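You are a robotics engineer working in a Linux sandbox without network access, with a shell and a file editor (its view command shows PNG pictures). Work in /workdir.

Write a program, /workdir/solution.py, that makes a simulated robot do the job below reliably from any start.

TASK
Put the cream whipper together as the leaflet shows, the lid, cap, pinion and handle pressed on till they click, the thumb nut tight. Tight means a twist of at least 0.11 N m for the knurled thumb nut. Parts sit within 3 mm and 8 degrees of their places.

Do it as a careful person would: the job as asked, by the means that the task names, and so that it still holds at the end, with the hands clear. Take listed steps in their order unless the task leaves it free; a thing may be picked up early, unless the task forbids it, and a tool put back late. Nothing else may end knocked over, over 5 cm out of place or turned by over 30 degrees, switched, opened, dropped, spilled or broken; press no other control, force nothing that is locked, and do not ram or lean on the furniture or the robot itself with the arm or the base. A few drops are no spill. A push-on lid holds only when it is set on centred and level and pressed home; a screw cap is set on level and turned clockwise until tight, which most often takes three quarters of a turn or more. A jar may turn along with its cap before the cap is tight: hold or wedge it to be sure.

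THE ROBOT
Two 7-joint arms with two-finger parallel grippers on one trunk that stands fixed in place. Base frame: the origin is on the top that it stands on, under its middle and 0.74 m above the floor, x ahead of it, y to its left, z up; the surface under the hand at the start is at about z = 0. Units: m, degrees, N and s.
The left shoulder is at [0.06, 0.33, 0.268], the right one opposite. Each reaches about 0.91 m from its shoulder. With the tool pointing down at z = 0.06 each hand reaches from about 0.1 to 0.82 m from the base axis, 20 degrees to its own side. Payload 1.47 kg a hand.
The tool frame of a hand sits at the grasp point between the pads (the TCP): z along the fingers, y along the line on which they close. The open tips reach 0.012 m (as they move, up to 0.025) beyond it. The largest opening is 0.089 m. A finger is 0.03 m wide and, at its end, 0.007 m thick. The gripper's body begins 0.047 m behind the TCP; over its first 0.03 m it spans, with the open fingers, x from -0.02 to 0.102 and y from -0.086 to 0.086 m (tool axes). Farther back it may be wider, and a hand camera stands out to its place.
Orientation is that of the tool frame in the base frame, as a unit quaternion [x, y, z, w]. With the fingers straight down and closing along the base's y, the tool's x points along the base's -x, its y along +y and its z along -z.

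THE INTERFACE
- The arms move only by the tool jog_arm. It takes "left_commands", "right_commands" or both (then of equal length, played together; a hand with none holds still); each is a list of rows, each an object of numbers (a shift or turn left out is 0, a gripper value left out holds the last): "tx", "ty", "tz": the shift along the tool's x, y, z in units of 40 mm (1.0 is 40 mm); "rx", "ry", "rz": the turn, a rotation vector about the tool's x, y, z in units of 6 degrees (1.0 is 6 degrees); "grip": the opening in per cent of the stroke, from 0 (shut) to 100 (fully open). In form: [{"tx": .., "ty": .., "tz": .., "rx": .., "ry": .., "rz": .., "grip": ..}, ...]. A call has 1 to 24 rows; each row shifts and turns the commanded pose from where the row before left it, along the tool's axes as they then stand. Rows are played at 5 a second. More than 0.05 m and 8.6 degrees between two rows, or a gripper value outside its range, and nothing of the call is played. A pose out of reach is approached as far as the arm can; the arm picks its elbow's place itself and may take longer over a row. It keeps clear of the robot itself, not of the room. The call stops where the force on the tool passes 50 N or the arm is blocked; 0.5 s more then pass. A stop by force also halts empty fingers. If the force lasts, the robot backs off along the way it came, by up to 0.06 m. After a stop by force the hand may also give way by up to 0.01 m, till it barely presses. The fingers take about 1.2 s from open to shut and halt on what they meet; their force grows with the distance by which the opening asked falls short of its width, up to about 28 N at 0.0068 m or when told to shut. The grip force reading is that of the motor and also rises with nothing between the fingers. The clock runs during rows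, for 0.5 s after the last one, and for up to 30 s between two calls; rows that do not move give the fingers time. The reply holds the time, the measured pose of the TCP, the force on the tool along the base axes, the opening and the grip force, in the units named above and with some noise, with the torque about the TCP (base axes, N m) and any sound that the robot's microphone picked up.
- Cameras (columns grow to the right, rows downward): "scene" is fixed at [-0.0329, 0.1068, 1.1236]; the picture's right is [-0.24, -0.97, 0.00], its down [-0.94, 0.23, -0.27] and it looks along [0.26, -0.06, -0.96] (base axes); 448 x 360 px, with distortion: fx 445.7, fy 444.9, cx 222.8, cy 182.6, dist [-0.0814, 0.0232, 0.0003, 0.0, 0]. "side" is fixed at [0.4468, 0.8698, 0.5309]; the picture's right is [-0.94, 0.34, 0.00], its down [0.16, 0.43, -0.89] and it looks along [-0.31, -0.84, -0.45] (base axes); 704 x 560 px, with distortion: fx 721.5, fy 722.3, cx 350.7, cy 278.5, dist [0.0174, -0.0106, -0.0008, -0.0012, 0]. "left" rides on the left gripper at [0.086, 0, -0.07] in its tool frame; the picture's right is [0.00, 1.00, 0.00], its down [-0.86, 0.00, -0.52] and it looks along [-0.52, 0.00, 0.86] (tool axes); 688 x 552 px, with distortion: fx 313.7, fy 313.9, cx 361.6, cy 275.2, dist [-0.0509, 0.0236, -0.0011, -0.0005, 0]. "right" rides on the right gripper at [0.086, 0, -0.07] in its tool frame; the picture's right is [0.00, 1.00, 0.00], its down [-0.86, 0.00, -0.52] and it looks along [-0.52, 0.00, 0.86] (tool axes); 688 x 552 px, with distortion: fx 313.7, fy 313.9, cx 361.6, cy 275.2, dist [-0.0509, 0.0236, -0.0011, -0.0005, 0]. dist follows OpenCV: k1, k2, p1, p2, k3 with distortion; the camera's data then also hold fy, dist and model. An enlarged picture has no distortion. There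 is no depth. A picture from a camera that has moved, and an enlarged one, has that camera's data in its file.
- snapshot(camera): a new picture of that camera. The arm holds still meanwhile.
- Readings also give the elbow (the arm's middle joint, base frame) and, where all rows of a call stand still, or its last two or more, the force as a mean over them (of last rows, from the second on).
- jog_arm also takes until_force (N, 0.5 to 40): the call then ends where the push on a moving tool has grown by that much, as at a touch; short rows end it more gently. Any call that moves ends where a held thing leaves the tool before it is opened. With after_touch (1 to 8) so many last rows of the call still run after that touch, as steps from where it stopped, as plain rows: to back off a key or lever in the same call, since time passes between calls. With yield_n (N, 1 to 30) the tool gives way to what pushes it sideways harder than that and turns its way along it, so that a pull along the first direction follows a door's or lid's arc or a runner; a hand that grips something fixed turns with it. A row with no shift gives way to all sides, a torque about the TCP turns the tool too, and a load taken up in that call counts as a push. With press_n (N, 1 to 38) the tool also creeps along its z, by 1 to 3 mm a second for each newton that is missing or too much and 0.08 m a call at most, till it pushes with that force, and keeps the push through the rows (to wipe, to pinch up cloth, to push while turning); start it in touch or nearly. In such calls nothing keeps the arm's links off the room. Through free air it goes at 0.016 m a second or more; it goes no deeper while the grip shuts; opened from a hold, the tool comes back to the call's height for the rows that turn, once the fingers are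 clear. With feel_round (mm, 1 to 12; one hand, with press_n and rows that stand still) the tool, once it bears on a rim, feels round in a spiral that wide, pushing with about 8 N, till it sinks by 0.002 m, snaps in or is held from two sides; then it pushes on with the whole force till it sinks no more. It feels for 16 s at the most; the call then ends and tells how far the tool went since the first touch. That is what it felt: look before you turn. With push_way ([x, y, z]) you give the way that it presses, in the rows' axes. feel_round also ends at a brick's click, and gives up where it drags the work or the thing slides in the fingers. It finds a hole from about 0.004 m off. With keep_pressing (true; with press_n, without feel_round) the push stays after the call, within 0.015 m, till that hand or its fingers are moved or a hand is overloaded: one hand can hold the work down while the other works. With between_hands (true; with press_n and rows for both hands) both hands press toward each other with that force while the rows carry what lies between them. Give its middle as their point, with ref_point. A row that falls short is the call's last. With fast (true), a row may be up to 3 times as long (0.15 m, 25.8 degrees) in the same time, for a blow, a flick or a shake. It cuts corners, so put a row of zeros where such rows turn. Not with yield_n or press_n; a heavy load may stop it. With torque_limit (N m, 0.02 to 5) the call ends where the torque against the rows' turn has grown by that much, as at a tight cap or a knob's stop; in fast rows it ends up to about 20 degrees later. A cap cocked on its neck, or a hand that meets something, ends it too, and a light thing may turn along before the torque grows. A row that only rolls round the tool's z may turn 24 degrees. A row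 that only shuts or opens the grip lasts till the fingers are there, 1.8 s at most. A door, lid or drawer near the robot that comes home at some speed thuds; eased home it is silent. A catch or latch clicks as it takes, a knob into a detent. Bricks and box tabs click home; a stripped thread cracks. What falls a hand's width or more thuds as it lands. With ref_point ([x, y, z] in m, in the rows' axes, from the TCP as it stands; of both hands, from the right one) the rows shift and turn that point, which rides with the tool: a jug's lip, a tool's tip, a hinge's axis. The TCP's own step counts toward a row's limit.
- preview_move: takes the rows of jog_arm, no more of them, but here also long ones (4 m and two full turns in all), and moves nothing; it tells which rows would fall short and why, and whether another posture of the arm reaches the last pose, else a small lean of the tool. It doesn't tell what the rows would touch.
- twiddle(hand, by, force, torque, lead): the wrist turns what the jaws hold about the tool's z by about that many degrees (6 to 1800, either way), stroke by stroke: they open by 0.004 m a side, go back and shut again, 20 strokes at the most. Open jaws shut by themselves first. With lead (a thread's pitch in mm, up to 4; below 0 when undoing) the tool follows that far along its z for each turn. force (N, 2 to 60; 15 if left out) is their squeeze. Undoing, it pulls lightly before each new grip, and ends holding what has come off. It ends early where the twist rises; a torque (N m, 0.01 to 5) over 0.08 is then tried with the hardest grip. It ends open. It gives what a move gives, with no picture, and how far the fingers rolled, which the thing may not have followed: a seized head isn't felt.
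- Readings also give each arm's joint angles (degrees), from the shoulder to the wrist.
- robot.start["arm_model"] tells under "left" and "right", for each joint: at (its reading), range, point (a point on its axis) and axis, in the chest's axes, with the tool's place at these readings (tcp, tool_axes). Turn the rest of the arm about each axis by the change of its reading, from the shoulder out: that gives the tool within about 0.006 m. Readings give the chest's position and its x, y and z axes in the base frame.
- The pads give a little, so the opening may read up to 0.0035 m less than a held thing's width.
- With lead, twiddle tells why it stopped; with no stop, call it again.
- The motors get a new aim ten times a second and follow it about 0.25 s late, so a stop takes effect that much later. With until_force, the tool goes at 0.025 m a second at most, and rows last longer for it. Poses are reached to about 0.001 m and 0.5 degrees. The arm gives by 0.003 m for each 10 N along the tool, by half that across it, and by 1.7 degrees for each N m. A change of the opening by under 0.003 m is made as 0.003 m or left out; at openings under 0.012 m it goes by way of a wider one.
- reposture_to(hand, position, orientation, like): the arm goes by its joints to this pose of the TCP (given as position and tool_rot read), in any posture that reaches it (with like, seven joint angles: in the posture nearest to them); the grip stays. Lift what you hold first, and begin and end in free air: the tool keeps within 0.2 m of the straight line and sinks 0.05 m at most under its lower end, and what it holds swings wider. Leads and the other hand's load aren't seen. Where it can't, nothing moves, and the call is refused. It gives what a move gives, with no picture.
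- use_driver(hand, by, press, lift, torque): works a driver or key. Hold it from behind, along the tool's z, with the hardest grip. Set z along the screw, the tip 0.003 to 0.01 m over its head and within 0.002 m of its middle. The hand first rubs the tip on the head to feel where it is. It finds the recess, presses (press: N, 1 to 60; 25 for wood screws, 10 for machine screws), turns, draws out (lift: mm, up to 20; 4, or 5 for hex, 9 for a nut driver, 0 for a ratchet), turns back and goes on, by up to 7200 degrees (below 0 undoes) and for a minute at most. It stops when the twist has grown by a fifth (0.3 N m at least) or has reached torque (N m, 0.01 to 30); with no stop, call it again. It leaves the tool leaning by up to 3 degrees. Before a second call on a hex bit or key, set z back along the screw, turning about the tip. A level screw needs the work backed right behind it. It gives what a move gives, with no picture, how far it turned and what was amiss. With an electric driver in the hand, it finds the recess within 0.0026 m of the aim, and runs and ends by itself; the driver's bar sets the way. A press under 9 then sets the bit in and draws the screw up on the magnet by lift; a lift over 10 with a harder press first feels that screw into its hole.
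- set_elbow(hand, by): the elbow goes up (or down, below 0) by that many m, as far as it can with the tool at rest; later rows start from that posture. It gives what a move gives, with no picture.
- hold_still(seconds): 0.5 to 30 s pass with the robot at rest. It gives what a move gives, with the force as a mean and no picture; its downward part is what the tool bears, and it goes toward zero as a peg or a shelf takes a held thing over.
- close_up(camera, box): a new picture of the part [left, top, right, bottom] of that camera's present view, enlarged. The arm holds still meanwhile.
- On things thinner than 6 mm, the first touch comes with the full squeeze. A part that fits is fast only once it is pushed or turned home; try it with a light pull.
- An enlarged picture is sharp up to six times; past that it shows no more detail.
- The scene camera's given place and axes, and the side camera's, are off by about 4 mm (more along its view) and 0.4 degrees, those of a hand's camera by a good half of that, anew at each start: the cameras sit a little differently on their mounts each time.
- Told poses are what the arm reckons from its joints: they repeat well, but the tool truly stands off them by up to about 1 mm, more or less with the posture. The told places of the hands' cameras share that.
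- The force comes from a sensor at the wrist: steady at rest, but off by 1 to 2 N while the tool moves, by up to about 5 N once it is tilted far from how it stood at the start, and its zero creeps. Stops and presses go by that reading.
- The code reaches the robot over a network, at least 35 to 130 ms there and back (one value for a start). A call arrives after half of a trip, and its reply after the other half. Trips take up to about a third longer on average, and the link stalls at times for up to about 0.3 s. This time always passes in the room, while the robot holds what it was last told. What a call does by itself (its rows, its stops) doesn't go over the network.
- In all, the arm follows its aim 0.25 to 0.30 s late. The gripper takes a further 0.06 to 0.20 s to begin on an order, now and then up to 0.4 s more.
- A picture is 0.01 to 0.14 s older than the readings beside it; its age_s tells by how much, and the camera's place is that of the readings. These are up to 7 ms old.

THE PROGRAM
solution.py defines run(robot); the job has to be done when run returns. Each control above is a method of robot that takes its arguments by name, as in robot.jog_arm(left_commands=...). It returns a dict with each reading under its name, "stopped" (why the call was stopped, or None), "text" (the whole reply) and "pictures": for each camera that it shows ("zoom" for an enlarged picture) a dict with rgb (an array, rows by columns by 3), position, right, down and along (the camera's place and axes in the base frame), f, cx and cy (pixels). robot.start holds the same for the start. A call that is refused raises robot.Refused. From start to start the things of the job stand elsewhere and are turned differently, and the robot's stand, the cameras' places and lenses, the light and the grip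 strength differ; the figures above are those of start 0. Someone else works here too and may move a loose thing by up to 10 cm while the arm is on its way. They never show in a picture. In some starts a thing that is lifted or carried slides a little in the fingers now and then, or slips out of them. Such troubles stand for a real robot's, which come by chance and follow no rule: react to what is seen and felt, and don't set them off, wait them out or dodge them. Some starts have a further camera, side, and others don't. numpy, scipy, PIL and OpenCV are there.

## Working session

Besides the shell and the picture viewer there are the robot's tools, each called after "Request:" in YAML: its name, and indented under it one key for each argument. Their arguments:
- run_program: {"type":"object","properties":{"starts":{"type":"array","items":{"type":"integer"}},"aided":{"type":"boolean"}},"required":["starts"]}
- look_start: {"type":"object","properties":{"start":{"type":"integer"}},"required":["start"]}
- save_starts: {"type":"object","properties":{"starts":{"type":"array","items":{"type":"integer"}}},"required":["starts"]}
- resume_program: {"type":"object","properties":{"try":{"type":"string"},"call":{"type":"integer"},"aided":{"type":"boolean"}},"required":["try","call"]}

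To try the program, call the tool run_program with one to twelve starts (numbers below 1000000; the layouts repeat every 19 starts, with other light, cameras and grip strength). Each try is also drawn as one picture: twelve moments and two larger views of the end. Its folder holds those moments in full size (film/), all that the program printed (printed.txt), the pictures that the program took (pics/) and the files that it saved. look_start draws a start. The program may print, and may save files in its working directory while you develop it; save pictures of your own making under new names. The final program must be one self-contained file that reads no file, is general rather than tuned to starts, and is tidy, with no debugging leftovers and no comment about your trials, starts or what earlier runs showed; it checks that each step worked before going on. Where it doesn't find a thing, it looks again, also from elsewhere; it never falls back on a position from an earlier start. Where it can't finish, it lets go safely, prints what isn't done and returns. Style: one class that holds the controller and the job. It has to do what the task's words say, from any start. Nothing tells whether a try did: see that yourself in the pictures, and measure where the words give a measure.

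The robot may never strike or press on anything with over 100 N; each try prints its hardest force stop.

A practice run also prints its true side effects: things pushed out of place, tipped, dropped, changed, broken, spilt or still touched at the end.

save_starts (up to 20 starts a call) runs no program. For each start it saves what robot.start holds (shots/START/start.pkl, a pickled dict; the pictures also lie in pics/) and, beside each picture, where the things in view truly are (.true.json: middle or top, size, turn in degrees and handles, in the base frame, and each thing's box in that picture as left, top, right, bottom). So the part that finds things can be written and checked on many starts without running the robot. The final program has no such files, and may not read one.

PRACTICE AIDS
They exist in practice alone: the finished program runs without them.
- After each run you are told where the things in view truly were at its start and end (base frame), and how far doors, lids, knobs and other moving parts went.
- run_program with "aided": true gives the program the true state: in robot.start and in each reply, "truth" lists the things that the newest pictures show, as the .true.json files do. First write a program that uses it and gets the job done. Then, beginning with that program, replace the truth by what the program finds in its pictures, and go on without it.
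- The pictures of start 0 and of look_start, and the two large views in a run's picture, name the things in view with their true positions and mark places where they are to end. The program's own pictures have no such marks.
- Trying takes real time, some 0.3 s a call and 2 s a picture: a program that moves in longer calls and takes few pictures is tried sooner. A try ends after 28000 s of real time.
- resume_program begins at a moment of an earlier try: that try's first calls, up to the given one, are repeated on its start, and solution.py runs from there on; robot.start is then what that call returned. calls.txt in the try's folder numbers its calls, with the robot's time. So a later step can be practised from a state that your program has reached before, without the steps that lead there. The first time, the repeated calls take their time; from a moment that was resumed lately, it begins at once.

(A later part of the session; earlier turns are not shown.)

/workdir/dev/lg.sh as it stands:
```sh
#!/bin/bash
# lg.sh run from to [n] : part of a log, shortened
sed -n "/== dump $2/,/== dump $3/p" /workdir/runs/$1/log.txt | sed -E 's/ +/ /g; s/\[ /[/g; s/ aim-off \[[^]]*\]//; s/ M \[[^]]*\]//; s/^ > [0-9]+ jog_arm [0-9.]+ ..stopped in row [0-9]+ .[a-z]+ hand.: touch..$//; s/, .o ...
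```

```bash
cd /workdir; for s in 44 47 50; do echo "#### $s"; dev/lg.sh 025_start$s wheel end 26 190; done
```

```text
#### 44
== dump wheel call 328 t 485.7 cpu 119
k106_measure_wheel s65 at [222.76 -408.03 0.29] lean 0.0 yaw 124.8 ERR [-0.24 0.97 -0.21] tilt 0
 gripped wheel off [0.33 0.11 -0.17] tilt 10 r t 501.6 F [-0.6, 0.0, 0.4] w 0.0184
k107_load_wheel s66 at [227.65 -409.33 40.5 ] lean 0.2 yaw 125.2 own [16.03 0.59 32.81] change [0.31 0.59 -0.27] rot [0.18 0.13 -0.29] ERR [-0.37 0.64 -0. ] tilt 0
k108_load_wheel s64 at [325.09 -96.78 239.55] lean 0.1 yaw -140.0 own [15.99 0.6 32.92] change [-0.04 0.01 0.1 ] rot [-0.04 0.06 0.06] ERR [-0.91 0.24 0.05] tilt 0
k109_whipper_lid s77 at [361.53 -68.2 102.26] lean 0.1 yaw -140.1 ERR [-1.44 0.8 -0.34] tilt 0
k110_load_wheel s64 at [324.89 -97.1 168.43] lean 0.1 yaw -140.0 own [16.01 0.6 32.88] change [0.02 0. -0.04] rot [-0. -0.02 0. ] ERR [-1.11 0.92 -0.07] tilt 0
 lined up wheel miss [-0.29 -0.11 32.39] tilt 10 r t 519.5 F [-0.6, 0.5, -0.9] w 0.0184
 touch wheel miss [0.63 -0.61 17.21] tilt 10 r t 521.9 F [-0.3, 0.4, -1.0] w 0.0184
 pushed wheel miss [0.59 -0.37 0.33] tilt 10 r t 524.5 F [-2.7, -2.1, 7.1] w 0.0184
k111_whipper_lid s74 at [360.96 -68.35 102.3 ] lean 0.1 yaw -140.7 ERR [-1.01 0.64 -0.3 ] tilt 0
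k112_seated_wheel s47 at [325.44 -97.25 126. ] lean 0.2 yaw -142.4 ERR [-0.54 0.71 0.5 ] tilt 0
 seated off [0.06 0.23 0.37] yaw -1.6825558511010008
 pressed 8 left 0.5 side [0.72 0.77] r t 546.1 F [-0.2, -1.4, 7.8] w 0.012
 pressed 12 left 0.5 side [0.72 0.67] r t 548.1 F [-1.4, -1.9, 13.0] w 0.012
k113_whipper_lid s78 at [361.25 -68.38 102.28] lean 0.1 yaw -140.6 ERR [-0.73 0.63 -0.32] tilt 0
k114_seated_wheel s50 at [325.61 -97.21 126.08] lean 0.1 yaw -136.9 ERR [-1.39 0.78 0.58] tilt 0
 seated off [-0.13 0.37 0.46] yaw 3.7145074780072367
 pressed 8 left 0.7 side [0.47 0.08] r t 563.9 F [-0.5, -1.7, 7.6] w 0.012
 pressed 12 left 0.6 side [0.37 0.08] r t 566.0 F [-1.6, -1.8, 12.8] w 0.012
k115_whipper_lid s71 at [361.15 -68.4 102.26] lean 0.1 yaw -140.7 ERR [-0.82 0.61 -0.34] tilt 0
k116_seated_wheel s43 at [325.39 -97.45 126.04] lean 0.2 yaw -141.1 ERR [-0.62 0.52 0.54] tilt 0
 seated off [-0.18 0.06 0.43] yaw -0.3817518488080476
Setback: the wheel is not in its place.
spot wheel [0.32 -0.12 0. ] 0.55 ['wheel']
k117_identify_wheel s15 at [321.49 -131.11 0.76] lean 0.0 yaw 30.0
#### 47
== dump wheel call 335 t 496.7 cpu 125
k114_measure_wheel s64 at [230.68 -410.77 0.33] lean 0.0 yaw 66.6 ERR [-0.32 0.22 -0.17] tilt 0
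 gripped wheel off [0.58 -0.73 -0.46] tilt 10 r t 516.5 F [0.6, 0.3, 0.4] w 0.0185
k115_load_wheel s64 at [232.23 -415.98 40.37] lean 0.2 yaw 66.4 own [15.49 0.04 33.02] change [-0.47 0.05 0.22] rot [-0.1 0.3 0.17] ERR [0.25 0.06 -0.13] tilt 0
k116_load_wheel s61 at [299.42 -69.3 239.8 ] lean 0.1 yaw -140.0 own [15.53 0.05 32.97] change [0.04 0. -0.05] rot [0.04 0.03 -0.07] ERR [0.41 -0.27 0.3 ] tilt 0
k117_whipper_lid s69 at [333.93 -40.88 102.18] lean 0.0 yaw -140.1 ERR [-0.06 0.14 -0.42] tilt 0
k118_load_wheel s62 at [298.88 -69.96 169.2 ] lean 0.2 yaw -140.0 own [15.54 0.05 32.93] change [0.01 0. -0.04] rot [-0.02 -0.05 0.03] ERR [-0.14 0.07 -0.3 ] tilt 0
 lined up wheel miss [-0.12 -0.36 32.3 ] tilt 10 r t 537.2 F [-0.7, 0.6, -1.1] w 0.0185
 touch wheel miss [-0.1 -0.66 0.43] tilt 10 r t 540.8 F [-0.7, 0.6, 0.8] w 0.0185
k119_whipper_lid s69 at [334.1 -40.61 102.34] lean 0.1 yaw -140.0 ERR [0.11 0.41 -0.26] tilt 0
k120_seated_wheel s48 at [298.58 -70.05 126.02] lean 0.1 yaw -135.7 ERR [-0.42 -0.08 0.52] tilt 0
 seated off [-0.28 0.1 0.34] yaw 4.332872532951199
 pressed 8 left 0.5 side [0.33 0.25] r t 561.1 F [-0.8, -1.0, 7.8] w 0.012
 pressed 12 left 0.4 side [0.53 0.15] r t 563.1 F [-2.0, -0.5, 11.1] w 0.012
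k121_whipper_lid s72 at [334.24 -40.97 102.2 ] lean 0.0 yaw -140.1 ERR [0.25 0.05 -0.4 ] tilt 0
k122_seated_wheel s41 at [299.09 -70.2 125.98] lean 0.1 yaw -141.3 ERR [0.08 -0.2 0.48] tilt 0
 seated off [0.15 0.24 0.45] yaw -1.124400761859536
 pressed 8 left 0.7 side [0.16 0.74] r t 581.1 F [-1.3, -1.3, 7.4] w 0.012
 pressed 12 left 0.6 side [0.26 0.64] r t 583.1 F [-1.9, -0.8, 10.8] w 0.012
k123_whipper_lid s72 at [334.09 -40.78 102.34] lean 0.0 yaw -140.1 ERR [0.09 0.24 -0.26] tilt 0
k124_seated_wheel s45 at [298.91 -70.34 126.06] lean 0.1 yaw -135.5 ERR [-0.12 -0.34 0.56] tilt 0
 seated off [0.11 -0.07 0.39] yaw 4.585923272309265
Setback: the wheel is not in its place.
spot wheel [0.3 -0.1 0. ] 0.57 ['wheel']
k125_identify_wheel s14 at [294.61 -104.57 0.11] lean 0.0 yaw 28.9
 -> None 0
#### 50
== dump wheel call 341 t 495.9 cpu 121
k120_measure_wheel s67 at [243.08 -390.76 0.66] lean 0.0 yaw -129.1 ERR [0.08 0.24 0.16] tilt 0
 gripped wheel off [-0.3 0.62 0.17] tilt 10 r t 518.0 F [0.3, -0.9, 0.4] w 0.0185
k121_load_wheel s66 at [248.54 -388.32 40.13] lean 0.1 yaw -132.5 own [15.16 -0.73 33.29] change [0.07 -0.73 -0.14] rot [0.5 0.41 3.57] ERR [0.53 -0.29 0.63] tilt 0
k122_load_wheel s65 at [352.36 11.54 239.16] lean 0.1 yaw 160.5 own [15.28 -0.73 33.16] change [0.12 0. -0.13] rot [0.03 0.13 0.1 ] ERR [1.38 -0.46 0.66] tilt 0
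k123_whipper_lid s75 at [395.75 -1.83 102.44] lean 0.1 yaw 160.2 ERR [0.72 0.19 -0.16] tilt 0
k124_load_wheel s65 at [353.34 12.49 168.4 ] lean 0.2 yaw 160.6 own [15.32 -0.71 33.13] change [0.03 0.02 -0.03] rot [-0.07 0.01 -0.11] ERR [1.38 -0.5 0.9 ] tilt 0
 lined up wheel miss [0.08 -0.35 32.04] tilt 11 r t 539.0 F [-0.1, 0.3, -1.7] w 0.0185
 touch wheel miss [-0.1 0.14 0.86] tilt 10 r t 542.7 F [-0.5, 0.7, -1.9] w 0.0185
k125_whipper_lid s68 at [395.57 -1.96 102.22] lean 0.1 yaw 160.4 ERR [0.54 0.05 -0.38] tilt 0
k126_seated_wheel s50 at [352.6 13.23 126.18] lean 0.1 yaw 160.4 ERR [0.61 0.26 0.68] tilt 0
 seated off [0.4 -0.22 0.71] yaw -0.08626232687405803
 pressed 8 left 1.1 side [0.6 0.75] r t 562.2 F [-0.6, -1.6, 8.6] w 0.0125
 pressed 12 left 1.1 side [0.7 0.75] r t 564.2 F [-1.5, -1.1, 11.9] w 0.0125
k127_whipper_lid s79 at [396.17 -1.4 102.73] lean 0.1 yaw 160.5 ERR [1.15 0.62 0.13] tilt 0
k128_seated_wheel s50 at [352.51 13.48 126.29] lean 0.2 yaw 160.1 ERR [0.51 0.51 0.79] tilt 0
 seated off [-0.29 -0.53 0.31] yaw -0.32706012894404696
 pressed 8 left 0.4 side [0.5 0.89] r t 579.4 F [-1.6, -0.5, 7.3] w 0.0125
 pressed 12 left 0.3 side [0.4 0.89] r t 581.4 F [-1.4, -0.8, 11.7] w 0.0125
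k129_whipper_lid s78 at [395.81 -1.8 102.35] lean 0.1 yaw 160.4 ERR [0.79 0.22 -0.25] tilt 0
k130_seated_wheel s49 at [352.66 13.86 126.11] lean 0.2 yaw 160.2 ERR [0.66 -0.11 0.61] tilt 0
 seated off [0.2 0.21 0.51] yaw -0.15150234080177452
Setback: the wheel is not in its place.
spot wheel [0.34 0.03 0. ] 0.5 ['wheel']
k131_identify_wheel s16 at [335.9 35. 0.34] lean 0.0 yaw -10.0
 -> None 0
```

```bash
cd /workdir; cat dev/ov.py; python3 dev/ov.py v/a.png 3 0.8 runs/025_start44/k110_load_wheel.png runs/025_start44/k112_seated_wheel.png runs/025_start44/k116_seated_wheel.png runs/025_start47/k120_seated_wheel.png runs/025_start50/k126_seated_wheel.png runs/025_start50/k130_seated_wheel.png
```

```text
# ov.py out cols scale files... : overlays of the noted fits
from off import *
out,cols,sc=sys.argv[1],int(sys.argv[2]),float(sys.argv[3]); ims=[]
for f in sys.argv[4:]:
    p=load(f); th=[(n,np.array(T)) for n,T in p.get('things',[])]; ot=[(n,np.array(T)) for n,T in p.get('others',[])]
    tag='/'.join(f.split('/')[-2:])[:-4]+(' %.2f'%p['share'] if 'share' in p else '')
    if th: im=overlay(p,th,ot,1,text=tag)
    else:
        im=cv2.rotate(p['rgb'][...,::-1].copy(),cv2.ROTATE_180); cv2.putText(im,tag,(3,14),0,.45,(0,255,255),1)
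    ims.append(cv2.resize(im,None,fx=sc,fy=sc,interpolation=cv2.INTER_AREA))
cv2.imwrite(out,vis.mont(ims,cols))
```

View /workdir/v/a.png

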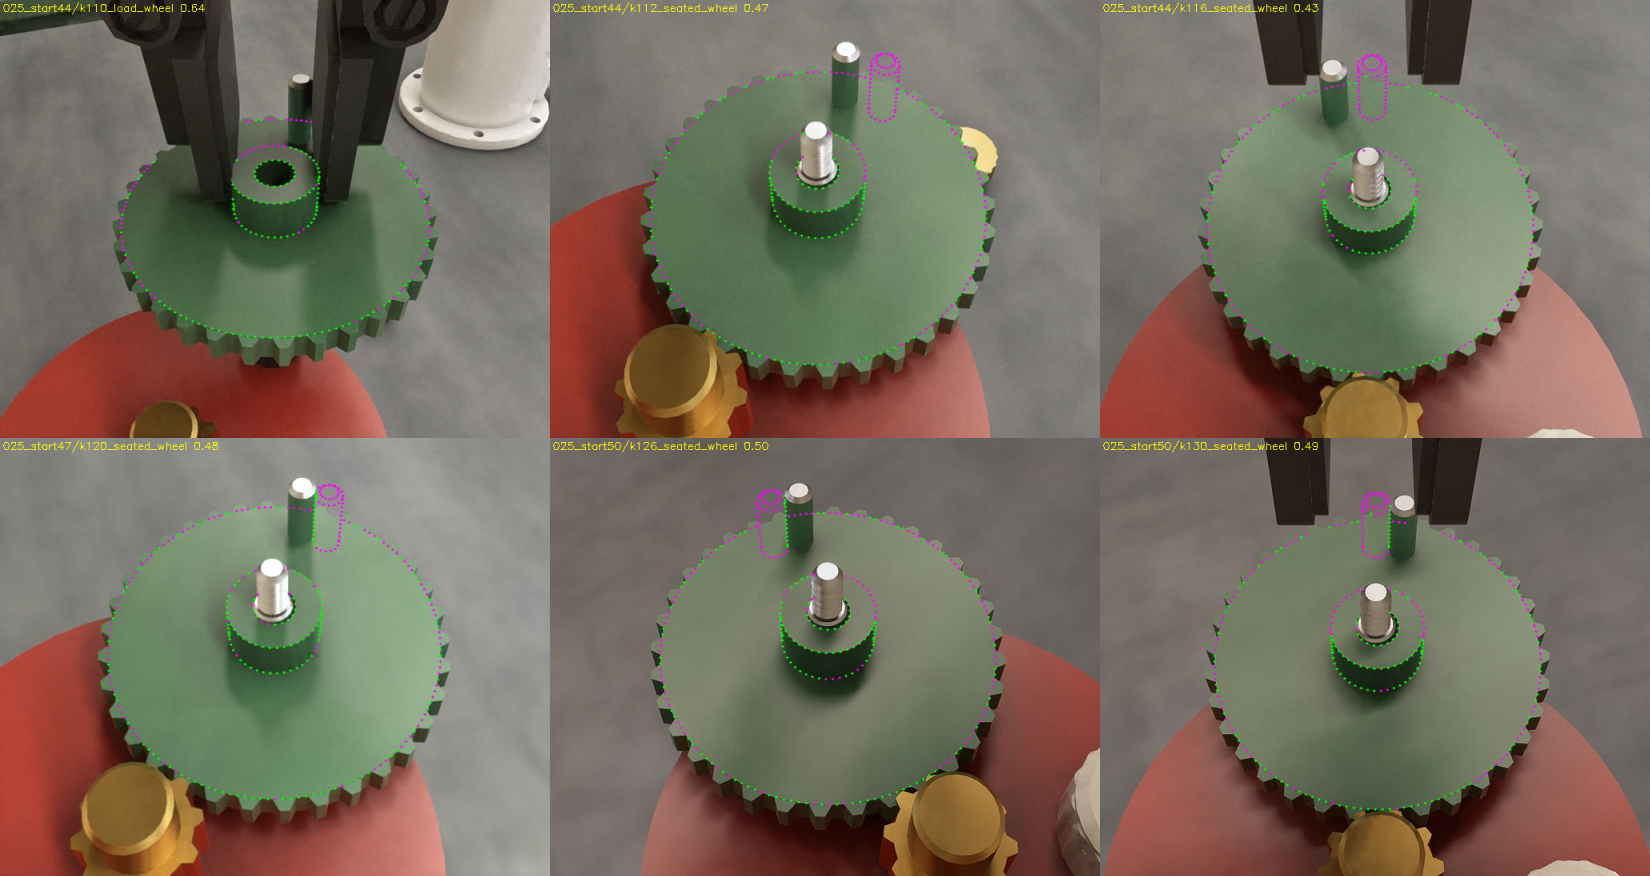

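```bash
cd /workdir; dev/lg.sh 025_start45 pinion spacer 70 230
```

```text
== dump pinion call 284 t 407.3 cpu 83
k088_measure_pinion s74 at [243.77 301.19 9.81] lean 90.0 yaw -12.6 ERR [0.43 0.13 -0.19] tilt 90
 gripped pinion off [0.21 -0.51 -0.07] tilt 10 l t 427.0 F [0.0, -0.4, 0.1] w 0.0197
k089_load_pinion s74 at [248.31 300.12 49.78] lean 90.4 yaw -12.6 own [-20.65 -0.12 22.81] change [-2.92 -0.12 -0.21] rot [-0.26 -0.67 0. ] ERR [-0.03 0.06 -0.32] tilt 90
k090_load_pinion s77 at [240.72 137.85 181.91] lean 0.3 yaw -120.1 own [-20.7 -0.12 22.85] change [-0.05 -0. 0.05] rot [-0.06 0.1 0. ] ERR [0.65 -0.1 -1.09] tilt 0
k091_whipper_lid s54 at [239.61 138.39 102.43] lean 0.1 yaw -16.7 ERR [0.62 0.36 -0.17] tilt 0
k092_load_pinion s80 at [240.25 137.81 182.41] lean 0.1 yaw 163.2 own [-20.76 -0.12 22.9 ] change [-0.06 -0. 0.05] rot [-0.16 -0.01 0. ] ERR [1.24 -1.16 -0.59] tilt 0
k093_whipper_lid s75 at [240.4 137.03 102.44] lean 0.1 yaw -135.6 ERR [1.36 -0.97 -0.16] tilt 0
REFUSED reposture_to {'hand': 'left', 'position': array([0.25, 0.12, 0.34]), 'like': array([103.25, 45.68, -69.86, 90.15, -6.74, 143.71, 130.52])} it found no way there; nothing moved
REFUSED reposture_to {'hand': 'left', 'position': array([0.25, 0.12, 0.29]), 'like': array([103.12, 49.34, -68.37, 94.12, -1.24, 138.45, 133.16])} it found no way there; nothing moved
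REFUSED reposture_to {'hand': 'left', 'position': array([0.33, 0.07, 0.24]), 'like': array([82.07, 64.93, -59.59, 65.78, 3.17, 144.12, 130.59])} it found no way there; nothing moved
REFUSED reposture_to {'hand': 'left', 'position': array([0.23, 0.12, 0.24]), 'like': array([43.47, 4.37, 50.81, 136.73, -45.32, 112.88, 154.75])} it found no way there; nothing moved
REFUSED reposture_to {'hand': 'left', 'position': array([0.23, 0.12, 0.24]), 'like': array([43.47, 4.37, 50.81, 136.73, -45.32, 112.88, 154.75])} it found no way there; nothing moved
REFUSED reposture_to {'hand': 'left', 'position': array([0.33, 0.07, 0.24]), 'like': array([38.16, 15.87, 43.9 , 125.6 , -62.26, 112.69, 149.29])} it found no way there; nothing moved
Setback: the left hand does not get the pinion to its place.
 TRUTH paddle [682. 680. 5.] -> [682. 590. 5.] tilt 0 call 321
k094_load_pinion s75 at [388.28 299.45 48.36] lean 90.0 yaw 0.1 own [-20.78 -0.11 22.89] change [-0.02 0.02 -0.02] rot [-0.11 -0.05 -0. ] ERR [0.28 -0.52 -0.65] tilt 90
 laid pinion short 0.0000 lean 90 tilt 9 l t 460.5 F [0.4, 0.0, 0.6] w 0.0197
 TRUTH pinion [402. 300. 10.] -> [402. 304. 10.] tilt 90 call 325
k095_measure_pinion s73 at [388.81 301.49 9.71] lean 90.0 yaw -0.5 ERR [0.81 -0.63 -0.29] tilt 90
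k096_measure_pinion s76 at [388.6 301.19 10.02] lean 90.0 yaw 0.2 ERR [0.6 -0.75 0.02] tilt 90
 gripped pinion off [0.07 -0.66 -0.14] tilt 10 l t 483.2 F [0.1, 0.4, 0.0] w 0.019
k097_load_pinion s67 at [382.58 301.16 49.77] lean 90.2 yaw 0.2 own [16.31 -0.26 17.11] change [0.31 -0.26 0.05] rot [-0.24 0.19 0. ] ERR [0.58 -0.8 -0.29] tilt 90
k098_load_pinion s66 at [336.81 -79.71 48.97] lean 90.1 yaw -179.9 own [16.44 -0.26 17.04] change [0.12 -0. -0.08] rot [-0.16 -0.12 0. ] ERR [0.81 0.27 -1.06] tilt 90
 laid pinion short 0.0000 lean 90 tilt 10 l t 502.2 F [0.2, -0.1, 0.5] w 0.019
 TRUTH pinion [322. -81. 10.] -> [322. -76. 10.] tilt 90 call 348
k099_measure_pinion s67 at [336.41 -76.02 9.56] lean 90.0 yaw -179.8 ERR [0.41 -0.07 -0.44] tilt 90
k100_measure_pinion s60 at [335.07 -75.32 9.59] lean 90.0 yaw -178.5 ERR [-0.92 0.32 -0.41] tilt 90
 gripped pinion off [-0.13 0.22 -0.09] tilt 10 r t 527.1 F [0.0, 0.2, 0.1] w 0.0187
k101_load_pinion s80 at [330.42 -75.45 48.38] lean 90.3 yaw -178.6 own [-18.89 0.29 23.72] change [-0.83 0.29 0.72] rot [-0.54 -0.36 0. ] ERR [0.42 0.21 -0.68] tilt 90
k102_load_pinion s79 at [240.21 136.35 181.78] lean 0.1 yaw 124.1 own [-18.96 0.33 23.74] change [-0.07 0.03 0.02] rot [-0.43 -0.03 -0. ] ERR [0.18 0.37 -1.22] tilt 0
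k103_whipper_lid s36 at [238.19 137.61 102.32] lean 0.1 yaw -128.0 ERR [-0.84 -0.39 -0.28] tilt 0
Setback: the jar is not where it was.
REFUSED reposture_to {'hand': 'right', 'position': array([0.16, 0.14, 0.38]), 'like': array([91.51, -1.94, 0. , 98.47, -28.11, 84.95, 94.4 ])} it found no way there; nothing moved
REFUSED reposture_to {'hand': 'right', 'position': array([0.16, 0.14, 0.38]), 'like': array([91.51, -1.94, 0. , 98.47, -28.11, 84.95, 94.4 ])} it found no way there; nothing moved
REFUSED reposture_to {'hand': 'right', 'position': array([0.29, 0.09, 0.38]), 'like': array([83.22, -7.38, -9.15, 105.7 , -29.05, 75.24, 80.02])} it found no way there; nothing moved
REFUSED reposture_to {'hand': 'right', 'position': array([0.16, 0.12, 0.38]), 'like': array([89.99, -11.86, -0. , 110.27, -27.92, 75.56, 80.63])} it found no way there; nothing moved
REFUSED reposture_to {'hand': 'right', 'position': array([0.16, 0.12, 0.38]), 'like': array([89.99, -11.86, -0. , 110.27, -27.92, 75.56, 80.63])} it found no way there; nothing moved
REFUSED reposture_to {'hand': 'right', 'position': array([0.3 , 0.08, 0.38]), 'like': array([83.23, -15.18, -11.6 , 114.59, -28.63, 66.61, 64.98])} it found no way there; nothing moved
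REFUSED reposture_to {'hand': 'right', 'position': array([0.17, 0.1 , 0.38]), 'like': array([86.33, -20.7 , -0. , 119.95, -25.22, 66.5 , 63.6 ])} it found no way there; nothing moved
REFUSED reposture_to {'hand': 'right', 'position': array([0.17, 0.1 , 0.38]), 'like': array([86.33, -20.7 , -0. , 119.95, -25.22, 66.5 , 63.6 ])} it found no way there; nothing moved
k104_whipper_lid s84 at [239.15 138.1 102.55] lean 0.1 yaw 59.6 ERR [0.18 0.1 -0.05] tilt 0
k105_whipper_lid s83 at [239.17 137.83 102.54] lean 0.1 yaw 59.6 ERR [0.2 -0.17 -0.06] tilt 0
Setback: the right hand does not get the pinion to its place.
k106_load_pinion s76 at [307.73 -90.69 51.7 ] lean 98.0 yaw 45.1 own [-21.5 0.38 21.48] change [-2.54 0.05 -2.26] rot [-0.01 -7.99 0. ] ERR [-0.46 1.1 -0.25] tilt 98
 laid pinion short 0.0000 lean 90 tilt 2 r t 568.8 F [-0.5, 0.4, 0.3] w 0.0187
k107_measure_pinion s64 at [311.45 -89.19 9.78] lean 90.0 yaw 46.6 ERR [1.07 0.99 -0.22] tilt 90
k108_measure_pinion s59 at [311.46 -89.36 9.77] lean 90.0 yaw 46.9 ERR [1.03 0.86 -0.23] tilt 90
 gripped pinion off [0.63 -0.26 -0.11] tilt 55 l t 598.8 F [0.6, -0.4, -0.2] w 0.019
k109_load_pinion s74 at [328.36 -73.79 36.41] lean 90.4 yaw 46.2 own [-3.82 -0.03 29.26] change [-0.75 -0.03 1.71] rot [-0.73 0.26 0. ] ERR [0.06 0.31 -0.68] tilt 90
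k110_load_pinion s76 at [322.75 -83.81 42.74] lean 13.8 yaw 120.5 own [-4.03 0.07 29.4 ] change [-0.21 0.11 0.14] rot [-0.15 -0.2 -0. ] ERR [0.11 0.1 -0.66] tilt 14
 laid pinion short 0.0014 lean 14 tilt 21 l t 613.9 F [0.0, -0.2, 1.0] w 0.019
 TRUTH pinion [321. -82. 16.] -> [323. -85. 14.] tilt 0 call 420
k111_measure_pinion s65 at [323.87 -85.21 -0.34] lean 0.0 yaw 120.4 ERR [0.87 -0.22 -0.34] tilt 0
k112_measure_pinion s64 at [323.79 -84.23 -0.39] lean 0.0 yaw 120.4 ERR [0.79 0.77 -0.39] tilt 0
 gripped pinion off [0.41 -0.32 -0.01] tilt 10 r t 639.3 F [-0.3, 0.1, 0.1] w 0.0197
k113_load_pinion s72 at [327.82 -80.22 38.79] lean 0.8 yaw 120.4 own [3.01 0.38 29.59] change [-1.09 0.38 0.26] rot [-0.8 0.03 0. ] ERR [0.65 0.85 -0.21] tilt 1
k114_load_pinion s73 at [239.25 138.98 182.18] lean 0.4 yaw 139.7 own [2.99 0.47 29.63] change [-0.03 0.09 0.04] rot [-0.23 0.06 0. ] ERR [0.17 1.03 -0.82] tilt 0
k115_whipper_lid s82 at [238.96 138.16 102.12] lean 0.1 yaw 59.6 ERR [-0.02 0.18 -0.48] tilt 0
k116_load_pinion s70 at [239.14 139.12 145.67] lean 0.2 yaw 139.8 own [2.94 0.54 29.64] change [-0.04 0.07 0.01] rot [-0.15 -0.07 -0. ] ERR [0.1 0.13 -1.33] tilt 0
k117_pin_lid s77 at [239.04 138.13 102.09] lean 0.1 yaw 59.6 ERR [0.07 0.15 -0.51] tilt 0
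 pin moved [0.09 -0.03 -0.04]
 lined up pinion miss [0.25 -0.18 18.51] tilt 10 r t 655.5 F [-0.6, 0.1, -0.3] w 0.0197
 touch pinion miss [0.15 -0.08 1.51] tilt 10 r t 658.0 F [-0.6, 0.2, 1.2] w 0.0197
 pressed 8 left 1.6 side [0.34 1.26] r t 673.4 F [-0.8, -1.1, 7.9] w 0.0
 pressed 14 left 1.5 side [0.24 1.26] r t 675.5 F [-0.9, -1.9, 13.5] w 0.0
 pressed 20 left 1.3 side [0.24 1.36] r t 677.5 F [-1.4, -2.5, 20.5] w 0.0
 > 461 jog_arm 679.6 ['heard: snap']
 pressed 26 left 0.6 side [0.44 0.56] r t 679.6 F [-0.8, -1.5, 25.9] w 0.0
k118_whipper_lid s89 at [239.35 138.25 102.26] lean 0.1 yaw 59.6 ERR [0.38 0.27 -0.34] tilt 0
```

```bash
cd /workdir; cat runs/025_*/log.txt | grep REFUSED | sed -E 's/.*\} //' | sed -E 's/[-0-9.]+/N/g' | sort | uniq -c | sort -rn | head; cat runs/025_*/log.txt | grep preview_move | sed -E 's/[-0-9.]+/N/g' | cut -c1-220| sort | uniq -c | sort -rn | head
```

```text
    374 it found no way there; nothing moved
```

```bash
cd /workdir; python3 dev/ov.py v/a.png 3 0.75 runs/025_start45/k091_whipper_lid.png runs/025_start45/k093_whipper_lid.png runs/025_start45/k103_whipper_lid.png; grep -h "lined up" runs/02[45]_*/log.txt | sed -E 's/ +/ /g' | awk '{print $3, $(NF-14), $(NF-13), $(NF-12)}' | head -0; for d in runs/02[45]_*; do echo -n "${d##*/} "; grep -E "lined up (pinion|handle|cap|spacer|nut)" $d/log.txt | sed -E 's/.*lined up (...).* tilt ([0-9-]+) (.).*/\1:\2\3/' | tr '\n' ' '; echo; done
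```

```text
024_start38 cap:0r 
024_start39 cap:0l pin:82l pin:62l spa:0r nut:0l 
024_start40 cap:10l 
024_start41 cap:0r pin:77l 
024_start42 
024_start43 
025_start44 cap:20r pin:10l spa:0r 
025_start45 cap:0r pin:10r spa:0r nut:0l han:99l 
025_start46 
025_start47 cap:0r pin:80r spa:1r 
025_start48 cap:0l pin:10r spa:21r nut:1l han:76l 
025_start49 
025_start50 cap:0r pin:82r spa:0l 
025_start51 cap:0l pin:81r spa:0l nut:0r han:86r han:86r han:35r han:86r 
025_start52 cap:0r pin:80r spa:0l nut:1r han:104r 
025_start53 cap:1l pin:10l spa:1r 
025_start54 cap:0r 
025_start55 cap:80r pin:10r spa:1r nut:1l han:85l 
```

View /workdir/v/a.png

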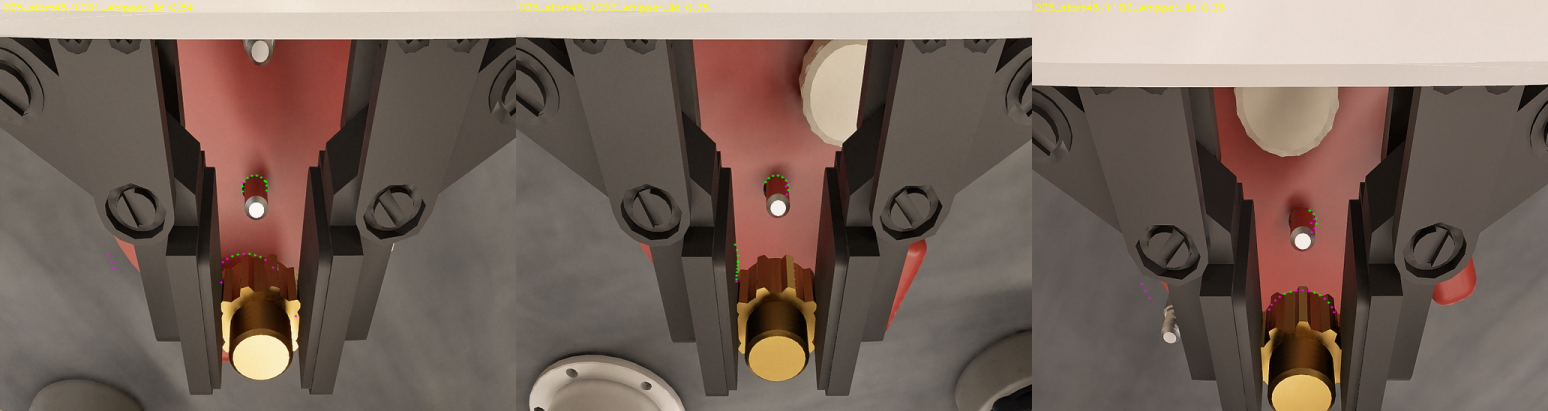

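```bash
cd /workdir; dev/lg.sh 025_start51 handle end 200 175 | grep -v REFUSED | head -75
```

```text
== dump handle call 871 t 1347.4 cpu 202
k232_measure_handle s96 at [258.86 127.74 7.09] lean 86.0 yaw -147.4 ERR [1.44 -0.98 -0.11] tilt 86
 gripped handle off [0.37 0.11 -0.12] tilt 0 r t 1365.4 F [0.6, -1.4, -0.5] w 0.02
k233_load_handle s90 at [259.87 127.94 46.35] lean 86.1 yaw -147.4 own [-43.65 -0.26 22.45] change [-1.09 -0.26 0.58] rot [-0.54 -0.27 0. ] ERR [1.44 0.22 -0.93] tilt 86
k234_load_handle s91 at [240.32 -145.53 198.79] lean 0.0 yaw 138.3 own [-43.45 -0.22 22.32] change [0.2 0.04 -0.13] rot [-0.48 -0. -0. ] ERR [1.3 -0.52 -0.71] tilt 0
k235_whipper_lid s61 at [181. -101.95 102.84] lean 0.1 yaw -32.5 ERR [-3.03 -5.95 0.24] tilt 0
k236_load_handle s87 at [243.84 -142.05 198.32] lean 0.1 yaw 147.1 own [-43.34 -0.21 22.23] change [0.11 0.01 -0.1 ] rot [-0.34 0.06 -0. ] ERR [0.87 -0.04 -1.18] tilt 0
k237_whipper_lid s56 at [180.58 -101.99 102.57] lean 0.0 yaw -32.5 ERR [-3.45 -6. -0.03] tilt 0
k238_load_handle s86 at [243.38 -141.92 162.4 ] lean 0.0 yaw 147.0 own [-43.36 -0.16 22.23] change [-0.02 0.05 -0. ] rot [-0.62 0.05 0. ] ERR [0.38 0.07 -1.1 ] tilt 0
k239_pin_lid s21 at [180.29 -101.79 102.54] lean 0.0 yaw -32.5 ERR [-3.73 -5.79 -0.06] tilt 0
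 pin moved [-0.29 0.2 -0.03]
 lined up handle miss [-0.1 0.19 19.87] tilt 86 r t 1388.9 F [-1.0, -1.8, -0.4] w 0.02
 touch handle miss [0.12 0.24 15.47] tilt 86 r t 1390.3 F [-0.7, -1.9, 0.8] w 0.02
 pushed handle miss [0.26 0.28 15.24] tilt 87 r t 1392.9 F [-0.1, -2.8, 7.6] w 0.02
Setback: the handle does not go on.
k240_load_handle s88 at [243.96 -141.43 198.54] lean 0.3 yaw 147.9 own [-43.37 -0.23 22.12] change [-0.01 -0.08 -0.11] rot [0.28 -0.3 -0. ] ERR [0.83 -0.41 -0.96] tilt 0
k241_whipper_lid s59 at [178.91 -104.58 102.37] lean 0.1 yaw -28.7 ERR [-5.12 -8.58 -0.23] tilt 0
k242_load_handle s86 at [245. -139.69 162.29] lean 0.2 yaw 151.2 own [-43.48 -0.2 22.14] change [-0.1 0.04 0.02] rot [-0.23 -0.1 0. ] ERR [0.92 0.27 -1.21] tilt 0
k243_pin_lid s22 at [178.57 -104.54 102.4 ] lean 0.1 yaw -28.7 ERR [-5.46 -8.53 -0.2 ] tilt 0
 pin moved [-0.34 0.04 0.03]
 lined up handle miss [0.33 -0.03 20.11] tilt 86 r t 1404.6 F [-1.0, -1.8, -0.4] w 0.02
 touch handle miss [0.93 0.07 15.41] tilt 86 r t 1406.0 F [-0.6, -2.0, 0.9] w 0.02
 pushed handle miss [0.8 0.1 15.21] tilt 87 r t 1408.7 F [-0.2, -2.7, 6.9] w 0.02
 > 914 jog_arm 1425.7 ['the right tool went since the first touch: [-0.0006, -0.0029, -0.0028]']
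 felt handle miss [-0.09 -2.84 12.34] tilt 87 r t 1425.7 F [0.1, 0.0, 6.7] w 0.02
 pushed handle miss [-0.16 -3.11 12.25] tilt 87 r t 1428.3 F [-0.6, -2.0, 7.6] w 0.02
Setback: the handle does not go on.
k244_load_handle s57 at [241.67 -137.67 176.41] lean 17.5 yaw 151.6 own [-65.55 0.29 26.71] change [-22.07 0.49 4.57] rot [0.04 17.63 -0.03] ERR [5.49 -1.23 -26.28] tilt 8
k245_whipper_lid s33 at [178.1 -105.86 102.24] lean 0.1 yaw -26.7 ERR [-5.93 -9.87 -0.36] tilt 0
Setback: the jar is not where it was.
k246_whipper_lid s68 at [184.37 -97.18 102.39] lean 0.0 yaw -41.3 ERR [0.35 -1.18 -0.21] tilt 0
k247_whipper_lid s67 at [184.33 -97.27 102.21] lean 0.0 yaw -41.4 ERR [0.31 -1.27 -0.39] tilt 0
k248_load_handle s64 at [267.97 -167.84 218.27] lean 14.5 yaw -43.9 own [-33.46 -1.33 53.46] change [32.09 -1.62 26.75] rot [-1.93 14.45 2.84] ERR [13.57 -12.43 -3.04] tilt 14
k249_whipper_lid s57 at [193.8 -88.78 102.4 ] lean 0.0 yaw -56.6 ERR [9.78 7.22 -0.2 ] tilt 0
k250_load_handle s68 at [227.79 -142.79 213.35] lean 3.7 yaw -56.8 own [-26.83 -0.61 37.17] change [6.63 0.72 -16.29] rot [-0.26 3.63 0.02] ERR [2.78 -5.51 7.8 ] tilt 27
k251_whipper_lid s24 at [193.84 -88.74 102.43] lean 0.0 yaw -56.5 ERR [9.82 7.26 -0.17] tilt 0
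Setback: the jar is not where it was.
k252_whipper_lid s69 at [184.57 -96.98 102.39] lean 0.0 yaw -41.5 ERR [0.56 -0.98 -0.21] tilt 0
k253_whipper_lid s69 at [184.44 -97.16 102.26] lean 0.0 yaw -41.5 ERR [0.42 -1.16 -0.34] tilt 0
k254_load_handle s74 at [247.4 -153.61 196.3 ] lean 16.3 yaw -38.7 own [-21.02 0.65 47.68] change [5.81 1.26 10.52] rot [0.9 16.25 -2.95] ERR [7.98 -8.93 4.77] tilt 31
k255_whipper_lid s30 at [184.43 -97.01 102.43] lean 0.0 yaw -41.3 ERR [0.41 -1.01 -0.17] tilt 0
Setback: the jar is not where it was.
k256_whipper_lid s71 at [184.57 -96.79 102.39] lean 0.0 yaw -41.7 ERR [0.55 -0.79 -0.21] tilt 0
k257_whipper_lid s70 at [184.45 -97. 102.3 ] lean 0.0 yaw -41.5 ERR [0.43 -0.99 -0.3 ] tilt 0
k258_load_handle s67 at [238.48 -145.23 198.95] lean 0.4 yaw -41.3 own [-21.54 0.84 47.13] change [-0.52 0.19 -0.55] rot [-0.14 -0.45 0. ] ERR [8.64 -9.33 1.45] tilt 46
k259_whipper_lid s46 at [184.63 -96.53 102.33] lean 0.0 yaw -132.0 ERR [0.62 -0.5 -0.27] tilt 0
Setback: the jar is not where it was.
k260_whipper_lid s71 at [184.5 -97.04 102.38] lean 0.0 yaw -41.6 ERR [0.49 -1.03 -0.22] tilt 0
k261_whipper_lid s71 at [184.45 -97.16 102.28] lean 0.0 yaw -41.6 ERR [0.44 -1.15 -0.32] tilt 0
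k262_load_handle s72 at [239.02 -145.56 197.68] lean 0.4 yaw -41.3 own [-22.29 0.64 47.83] change [-0.75 -0.2 0.7 ] rot [0.18 0.19 -0. ] ERR [7.84 -9.6 0.17] tilt 46
k263_whipper_lid s50 at [184.32 -96.54 102.27] lean 0.0 yaw -39.2 ERR [0.3 -0.54 -0.33] tilt 0
k264_load_handle s71 at [240.29 -143.13 162.75] lean 0.4 yaw -38.9 own [-22.25 0.5 47.93] change [0.04 -0.14 0.1 ] rot [0.17 0.16 -0. ] ERR [8.12 -9.13 0.25] tilt 46
k265_pin_lid s25 at [183.66 -96.9 102.33] lean 0.0 yaw -39.2 ERR [-0.37 -0.9 -0.27] tilt 0
 pin moved [-0.66 -0.36 0.06]
 lined up handle miss [1.84 -0.19 24.55] tilt 35 r t 1566.0 F [5.5, -6.3, 11.7] w 0.0197
 touch handle miss [-1.37 -0.32 2.02] tilt 35 r t 1568.5 F [1.3, -0.7, -0.1] w 0.0197
 TRUTH handle [229. -133. 168.] -> [241. -134. 156.] tilt 146 call 1011
 pressed 8 left -4.8 side [1.58 1.72] r t 1582.7 F [1.1, 0.1, 7.5] w 0.0
 pressed 14 left -5.7 side [2.38 3.62] r t 1584.7 F [1.7, 0.7, 12.9] w 0.0
 pressed 20 left -7.3 side [3.38 5.02] r t 1586.7 F [1.8, 1.3, 18.7] w 0.0
 > 1024 jog_arm 1588.8 ['heard: thud']
 pressed 26 left -24.8 side [1.98 2.62] r t 1588.8 F [-4.4, -8.4, 25.8] w 0.0
 pressed 32 left -25.8 side [2.18 1.72] r t 1590.8 F [3.0, -4.5, 30.7] w 0.0
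 pressed 38 left -26.7 side [3.48 1.02] r t 1592.8 F [0.6, -3.0, 38.2] w 0.0
k266_whipper_lid s62 at [182.02 -98.2 102.74] lean 0.0 yaw -43.4 ERR [0. -0.19 0.14] tilt 0
k267_seated_handle s36 at [233.65 -149.22 131.41] lean 0.7 yaw -43.3 ERR [-174.39 56.46 147.9 ] tilt 86
 seated off [-1.4 -0.89 -1.17] yaw 0.008237741032798847
 pressed 8 left -26.7 side [-0.15 0.54] r t 1610.7 F [1.3, -1.1, -0.6] w 0.0
 pressed 14 left -49.5 side [1.25 1.44] r t 1612.7 F [2.8, 0.8, 3.4] w 0.0
 pressed 20 left -52.7 side [1.95 1.64] r t 1614.7 F [1.9, -2.5, 18.8] w 0.0
 pressed 26 left -53.1 side [2.35 1.54] r t 1616.7 F [1.0, -2.3, 24.8] w 0.0
 pressed 32 left -53.2 side [3.65 0.94] r t 1618.7 F [0.2, -0.9, 31.6] w 0.0
 pressed 38 left -53.3 side [4.05 0.74] r t 1620.7 F [2.2, -1.2, 36.6] w 0.0
k268_whipper_lid s66 at [181.63 -104.04 102.83] lean 0.0 yaw -47.3 ERR [0.62 -0.04 0.23] tilt 0
k269_seated_handle s34 at [234.24 -159.39 132.24] lean 4.9 yaw -47.3 ERR [-174.35 48.72 148.64] tilt 86
```

```bash
cd /workdir; dev/lg.sh 025_start54 pinion end 14 250; grep -E "^k.*(whipper|seated)" runs/025_start54/log.txt | tail -3 | cut -c1-150
```

```text
== dump pinion call 232 t 335.9 cpu 73
k082_measure_pinion s66 at [183.15 170.48 9.71] lean 90.0 yaw -87.0 ERR [-0.11 -0.5 -0.29] tilt 90
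 gripped pinion off [-0.53 -0. -0.03] tilt 10 l t 359.9 F [0.5, 0.3, 0.2] w 0.0194
k083_load_pinion s69 at [182.36 175.55 49.25] lean 89.9 yaw -87.1 own [16.56 -0.91 17.52] change [1.15 -0.91 0.35] rot [-0.25 0. -0. ] ERR [-0.93 -0.43 -0.73] tilt 90
REFUSED reposture_to {'hand': 'left', 'position': array([0.38, 0.18, 0.24]), 'like': array([23.38, -15.03, -0.58, 129.68, 3.85, 74.62, 21.47])} it found no way there; nothing moved
REFUSED reposture_to {'hand': 'left', 'position': array([0.38, 0.18, 0.24]), 'like': array([23.38, -15.03, -0.58, 129.68, 3.85, 74.62, 21.47])} it found no way there; nothing moved
REFUSED reposture_to {'hand': 'left', 'position': array([0.33, 0.11, 0.24]), 'like': array([28.54, -17.03, 6.57, 131.57, 7.91, 73.79, 31.86])} it found no way there; nothing moved
Setback: the left hand does not get to a place for the pinion.
REFUSED reposture_to {'hand': 'left', 'position': array([0.36, 0.28, 0.24]), 'like': array([8.67, -24.4 , -0.15, 137.58, 1.45, 76.73, 8.04])} it found no way there; nothing moved
REFUSED reposture_to {'hand': 'left', 'position': array([0.36, 0.28, 0.24]), 'like': array([8.67, -24.4 , -0.15, 137.58, 1.45, 76.73, 8.04])} it found no way there; nothing moved
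REFUSED reposture_to {'hand': 'left', 'position': array([0.33, 0.17, 0.24]), 'like': array([15.5 , -23.73, 10.73, 136.79, 8.77, 75.88, 22.12])} it found no way there; nothing moved
REFUSED reposture_to {'hand': 'left', 'position': array([0.38, 0.18, 0.24]), 'like': array([26.73, -14.88, 0.45, 129.48, -3.04, 74.95, -16.85])} it found no way there; nothing moved
REFUSED reposture_to {'hand': 'left', 'position': array([0.38, 0.18, 0.24]), 'like': array([26.73, -14.88, 0.45, 129.48, -3.04, 74.95, -16.85])} it found no way there; nothing moved
REFUSED reposture_to {'hand': 'left', 'position': array([0.33, 0.11, 0.24]), 'like': array([31.83, -15.36, 7.52, 129.71, 0.96, 75.49, -6.45])} it found no way there; nothing moved
k077_whipper_lid s80 at [134.59  43.14 102.49] lean 0.1 yaw 40.4 ERR [ 0.62 -0.86 -0.11] tilt 0
k080_whipper_lid s86 at [135.3   42.64 102.1 ] lean 0.1 yaw 39.6 ERR [ 0.34 -0.34 -0.5 ] tilt 0
k081_seated_cap s69 at [149.36   7.11 116.67] lean 0.2 yaw 179.6 ERR [ 1.36 -0.86  0.17] tilt 0
```

```bash
cd /workdir; ls runs/025_start54 | grep -v '^k' | head -20; sed -n '232,262p' runs/025_start54/calls.txt | cut -c1-260; grep -h "laid" runs/02[45]_*/log.txt | sed -E 's/ +/ /g' | cut -c1-60 | sort | head -60
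```

```text
calls.txt
film
film.png
log.txt
pics
printed.txt
solution.py
state_cap.pkl
state_dasher.pkl
state_end.pkl
state_lid.pkl
state_pinion.pkl
state_ring.pkl
232 337.8 s close_up
233 341.9 s jog_arm
234 345.6 s reposture_to
235 350.8 s reposture_to
236 350.9 s preview_move
237 352.2 s jog_arm
238 353.8 s jog_arm
239 353.9 s close_up
240 356.1 s jog_arm
241 358.5 s jog_arm
242 359.9 s jog_arm
243 360.9 s jog_arm
244 362.4 s jog_arm
245 362.4 s close_up
246 366.4 s jog_arm
247 368.9 s jog_arm
248 370.9 s jog_arm
249 372.7 s jog_arm
250 375.3 s jog_arm
251 376.6 s jog_arm
252 378.0 s jog_arm
253 379.3 s jog_arm
254 380.7 s jog_arm
255 382.0 s jog_arm
256 389.6 s jog_arm
257 391.0 s jog_arm
258 392.3 s jog_arm
259 393.6 s jog_arm
260 395.0 s jog_arm
261 396.3 s jog_arm
262 403.7 s jog_arm
 laid cap short 0.0000 lean 0 tilt 0 l t 561.9 F [-0.6, 0.4,
 laid cap short 0.0000 lean 0 tilt 0 l t 631.3 F [-0.4, 0.3,
 laid cap short 0.0000 lean 0 tilt 0 l t 670.0 F [-0.6, 0.5,
 laid cap short 0.0000 lean 0 tilt 0 l t 711.7 F [-0.6, 0.3,
 laid dasher short 0.0000 lean 0 tilt 1 r t 305.6 F [0.2, -0
 laid handle short 0.0000 lean 86 tilt 1 l t 1045.6 F [1.1, 
 laid handle short 0.0000 lean 86 tilt 1 r t 1085.5 F [-0.5,
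 laid handle short 0.0000 lean 86 tilt 22 l t 1096.2 F [-0.7
 laid handle short 0.0001 lean 79 tilt 2 r t 1737.9 F [1.1, 
 laid pinion short 0.0000 lean 0 tilt 10 r t 644.2 F [-0.1, 
 laid pinion short 0.0000 lean 14 tilt 56 l t 372.1 F [0.2, 
 laid pinion short 0.0000 lean 7 tilt 63 l t 499.3 F [0.2, 0
 laid pinion short 0.0000 lean 90 tilt 10 l t 1007.2 F [-0.3
 laid pinion short 0.0000 lean 90 tilt 10 l t 1042.4 F [-0.1
 laid pinion short 0.0000 lean 90 tilt 10 l t 1078.3 F [0.1,
 laid pinion short 0.0000 lean 90 tilt 10 l t 1112.1 F [-0.1
 laid pinion short 0.0000 lean 90 tilt 10 l t 502.2 F [0.2, 
 laid pinion short 0.0000 lean 90 tilt 10 l t 530.7 F [-0.5,
 laid pinion short 0.0000 lean 90 tilt 10 l t 605.9 F [-0.2,
 laid pinion short 0.0000 lean 90 tilt 10 l t 625.6 F [-0.4,
 laid pinion short 0.0000 lean 90 tilt 10 l t 635.3 F [-0.2,
 laid pinion short 0.0000 lean 90 tilt 10 l t 660.5 F [-0.1,
 laid pinion short 0.0000 lean 90 tilt 10 l t 695.8 F [-0.3,
 laid pinion short 0.0000 lean 90 tilt 10 l t 721.4 F [-0.1,
 laid pinion short 0.0000 lean 90 tilt 10 l t 729.8 F [-0.7,
 laid pinion short 0.0000 lean 90 tilt 10 l t 750.4 F [-0.3,
 laid pinion short 0.0000 lean 90 tilt 10 l t 766.0 F [-0.5,
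 laid pinion short 0.0000 lean 90 tilt 10 l t 779.7 F [-0.4,
 laid pinion short 0.0000 lean 90 tilt 10 l t 797.2 F [-0.9,
 laid pinion short 0.0000 lean 90 tilt 10 l t 826.0 F [0.0, 
 laid pinion short 0.0000 lean 90 tilt 10 l t 862.5 F [-0.1,
 laid pinion short 0.0000 lean 90 tilt 10 l t 898.3 F [-0.3,
 laid pinion short 0.0000 lean 90 tilt 10 l t 934.6 F [0.2, 
 laid pinion short 0.0000 lean 90 tilt 10 l t 970.8 F [-0.3,
 laid pinion short 0.0000 lean 90 tilt 10 r t 384.8 F [-0.7,
 laid pinion short 0.0000 lean 90 tilt 10 r t 454.6 F [-0.3,
 laid pinion short 0.0000 lean 90 tilt 11 l t 590.6 F [-1.1,
 laid pinion short 0.0000 lean 90 tilt 2 r t 568.8 F [-0.5, 
 laid pinion short 0.0000 lean 90 tilt 20 l t 573.0 F [0.0, 
 laid pinion short 0.0000 lean 90 tilt 7 l t 663.8 F [-0.1, 
 laid pinion short 0.0000 lean 90 tilt 9 l t 460.5 F [0.4, 0
 laid pinion short 0.0000 lean 90 tilt 9 l t 468.2 F [-0.4, 
 laid pinion short 0.0000 lean 90 tilt 9 l t 528.3 F [-0.3, 
 laid pinion short 0.0000 lean 90 tilt 9 l t 693.0 F [0.3, 0
 laid pinion short 0.0014 lean 14 tilt 21 l t 613.9 F [0.0, 
 laid pinion short 0.0024 lean 14 tilt 20 l t 601.0 F [-0.4,
 laid pinion short 0.0025 lean 14 tilt 22 r t 514.3 F [-0.2,
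 laid ring short 0.0000 lean 0 tilt 14 l t 388.3 F [-0.6, 0.
 laid wheel short 0.0000 lean 0 tilt 20 r t 688.8 F [0.3, 1.
```

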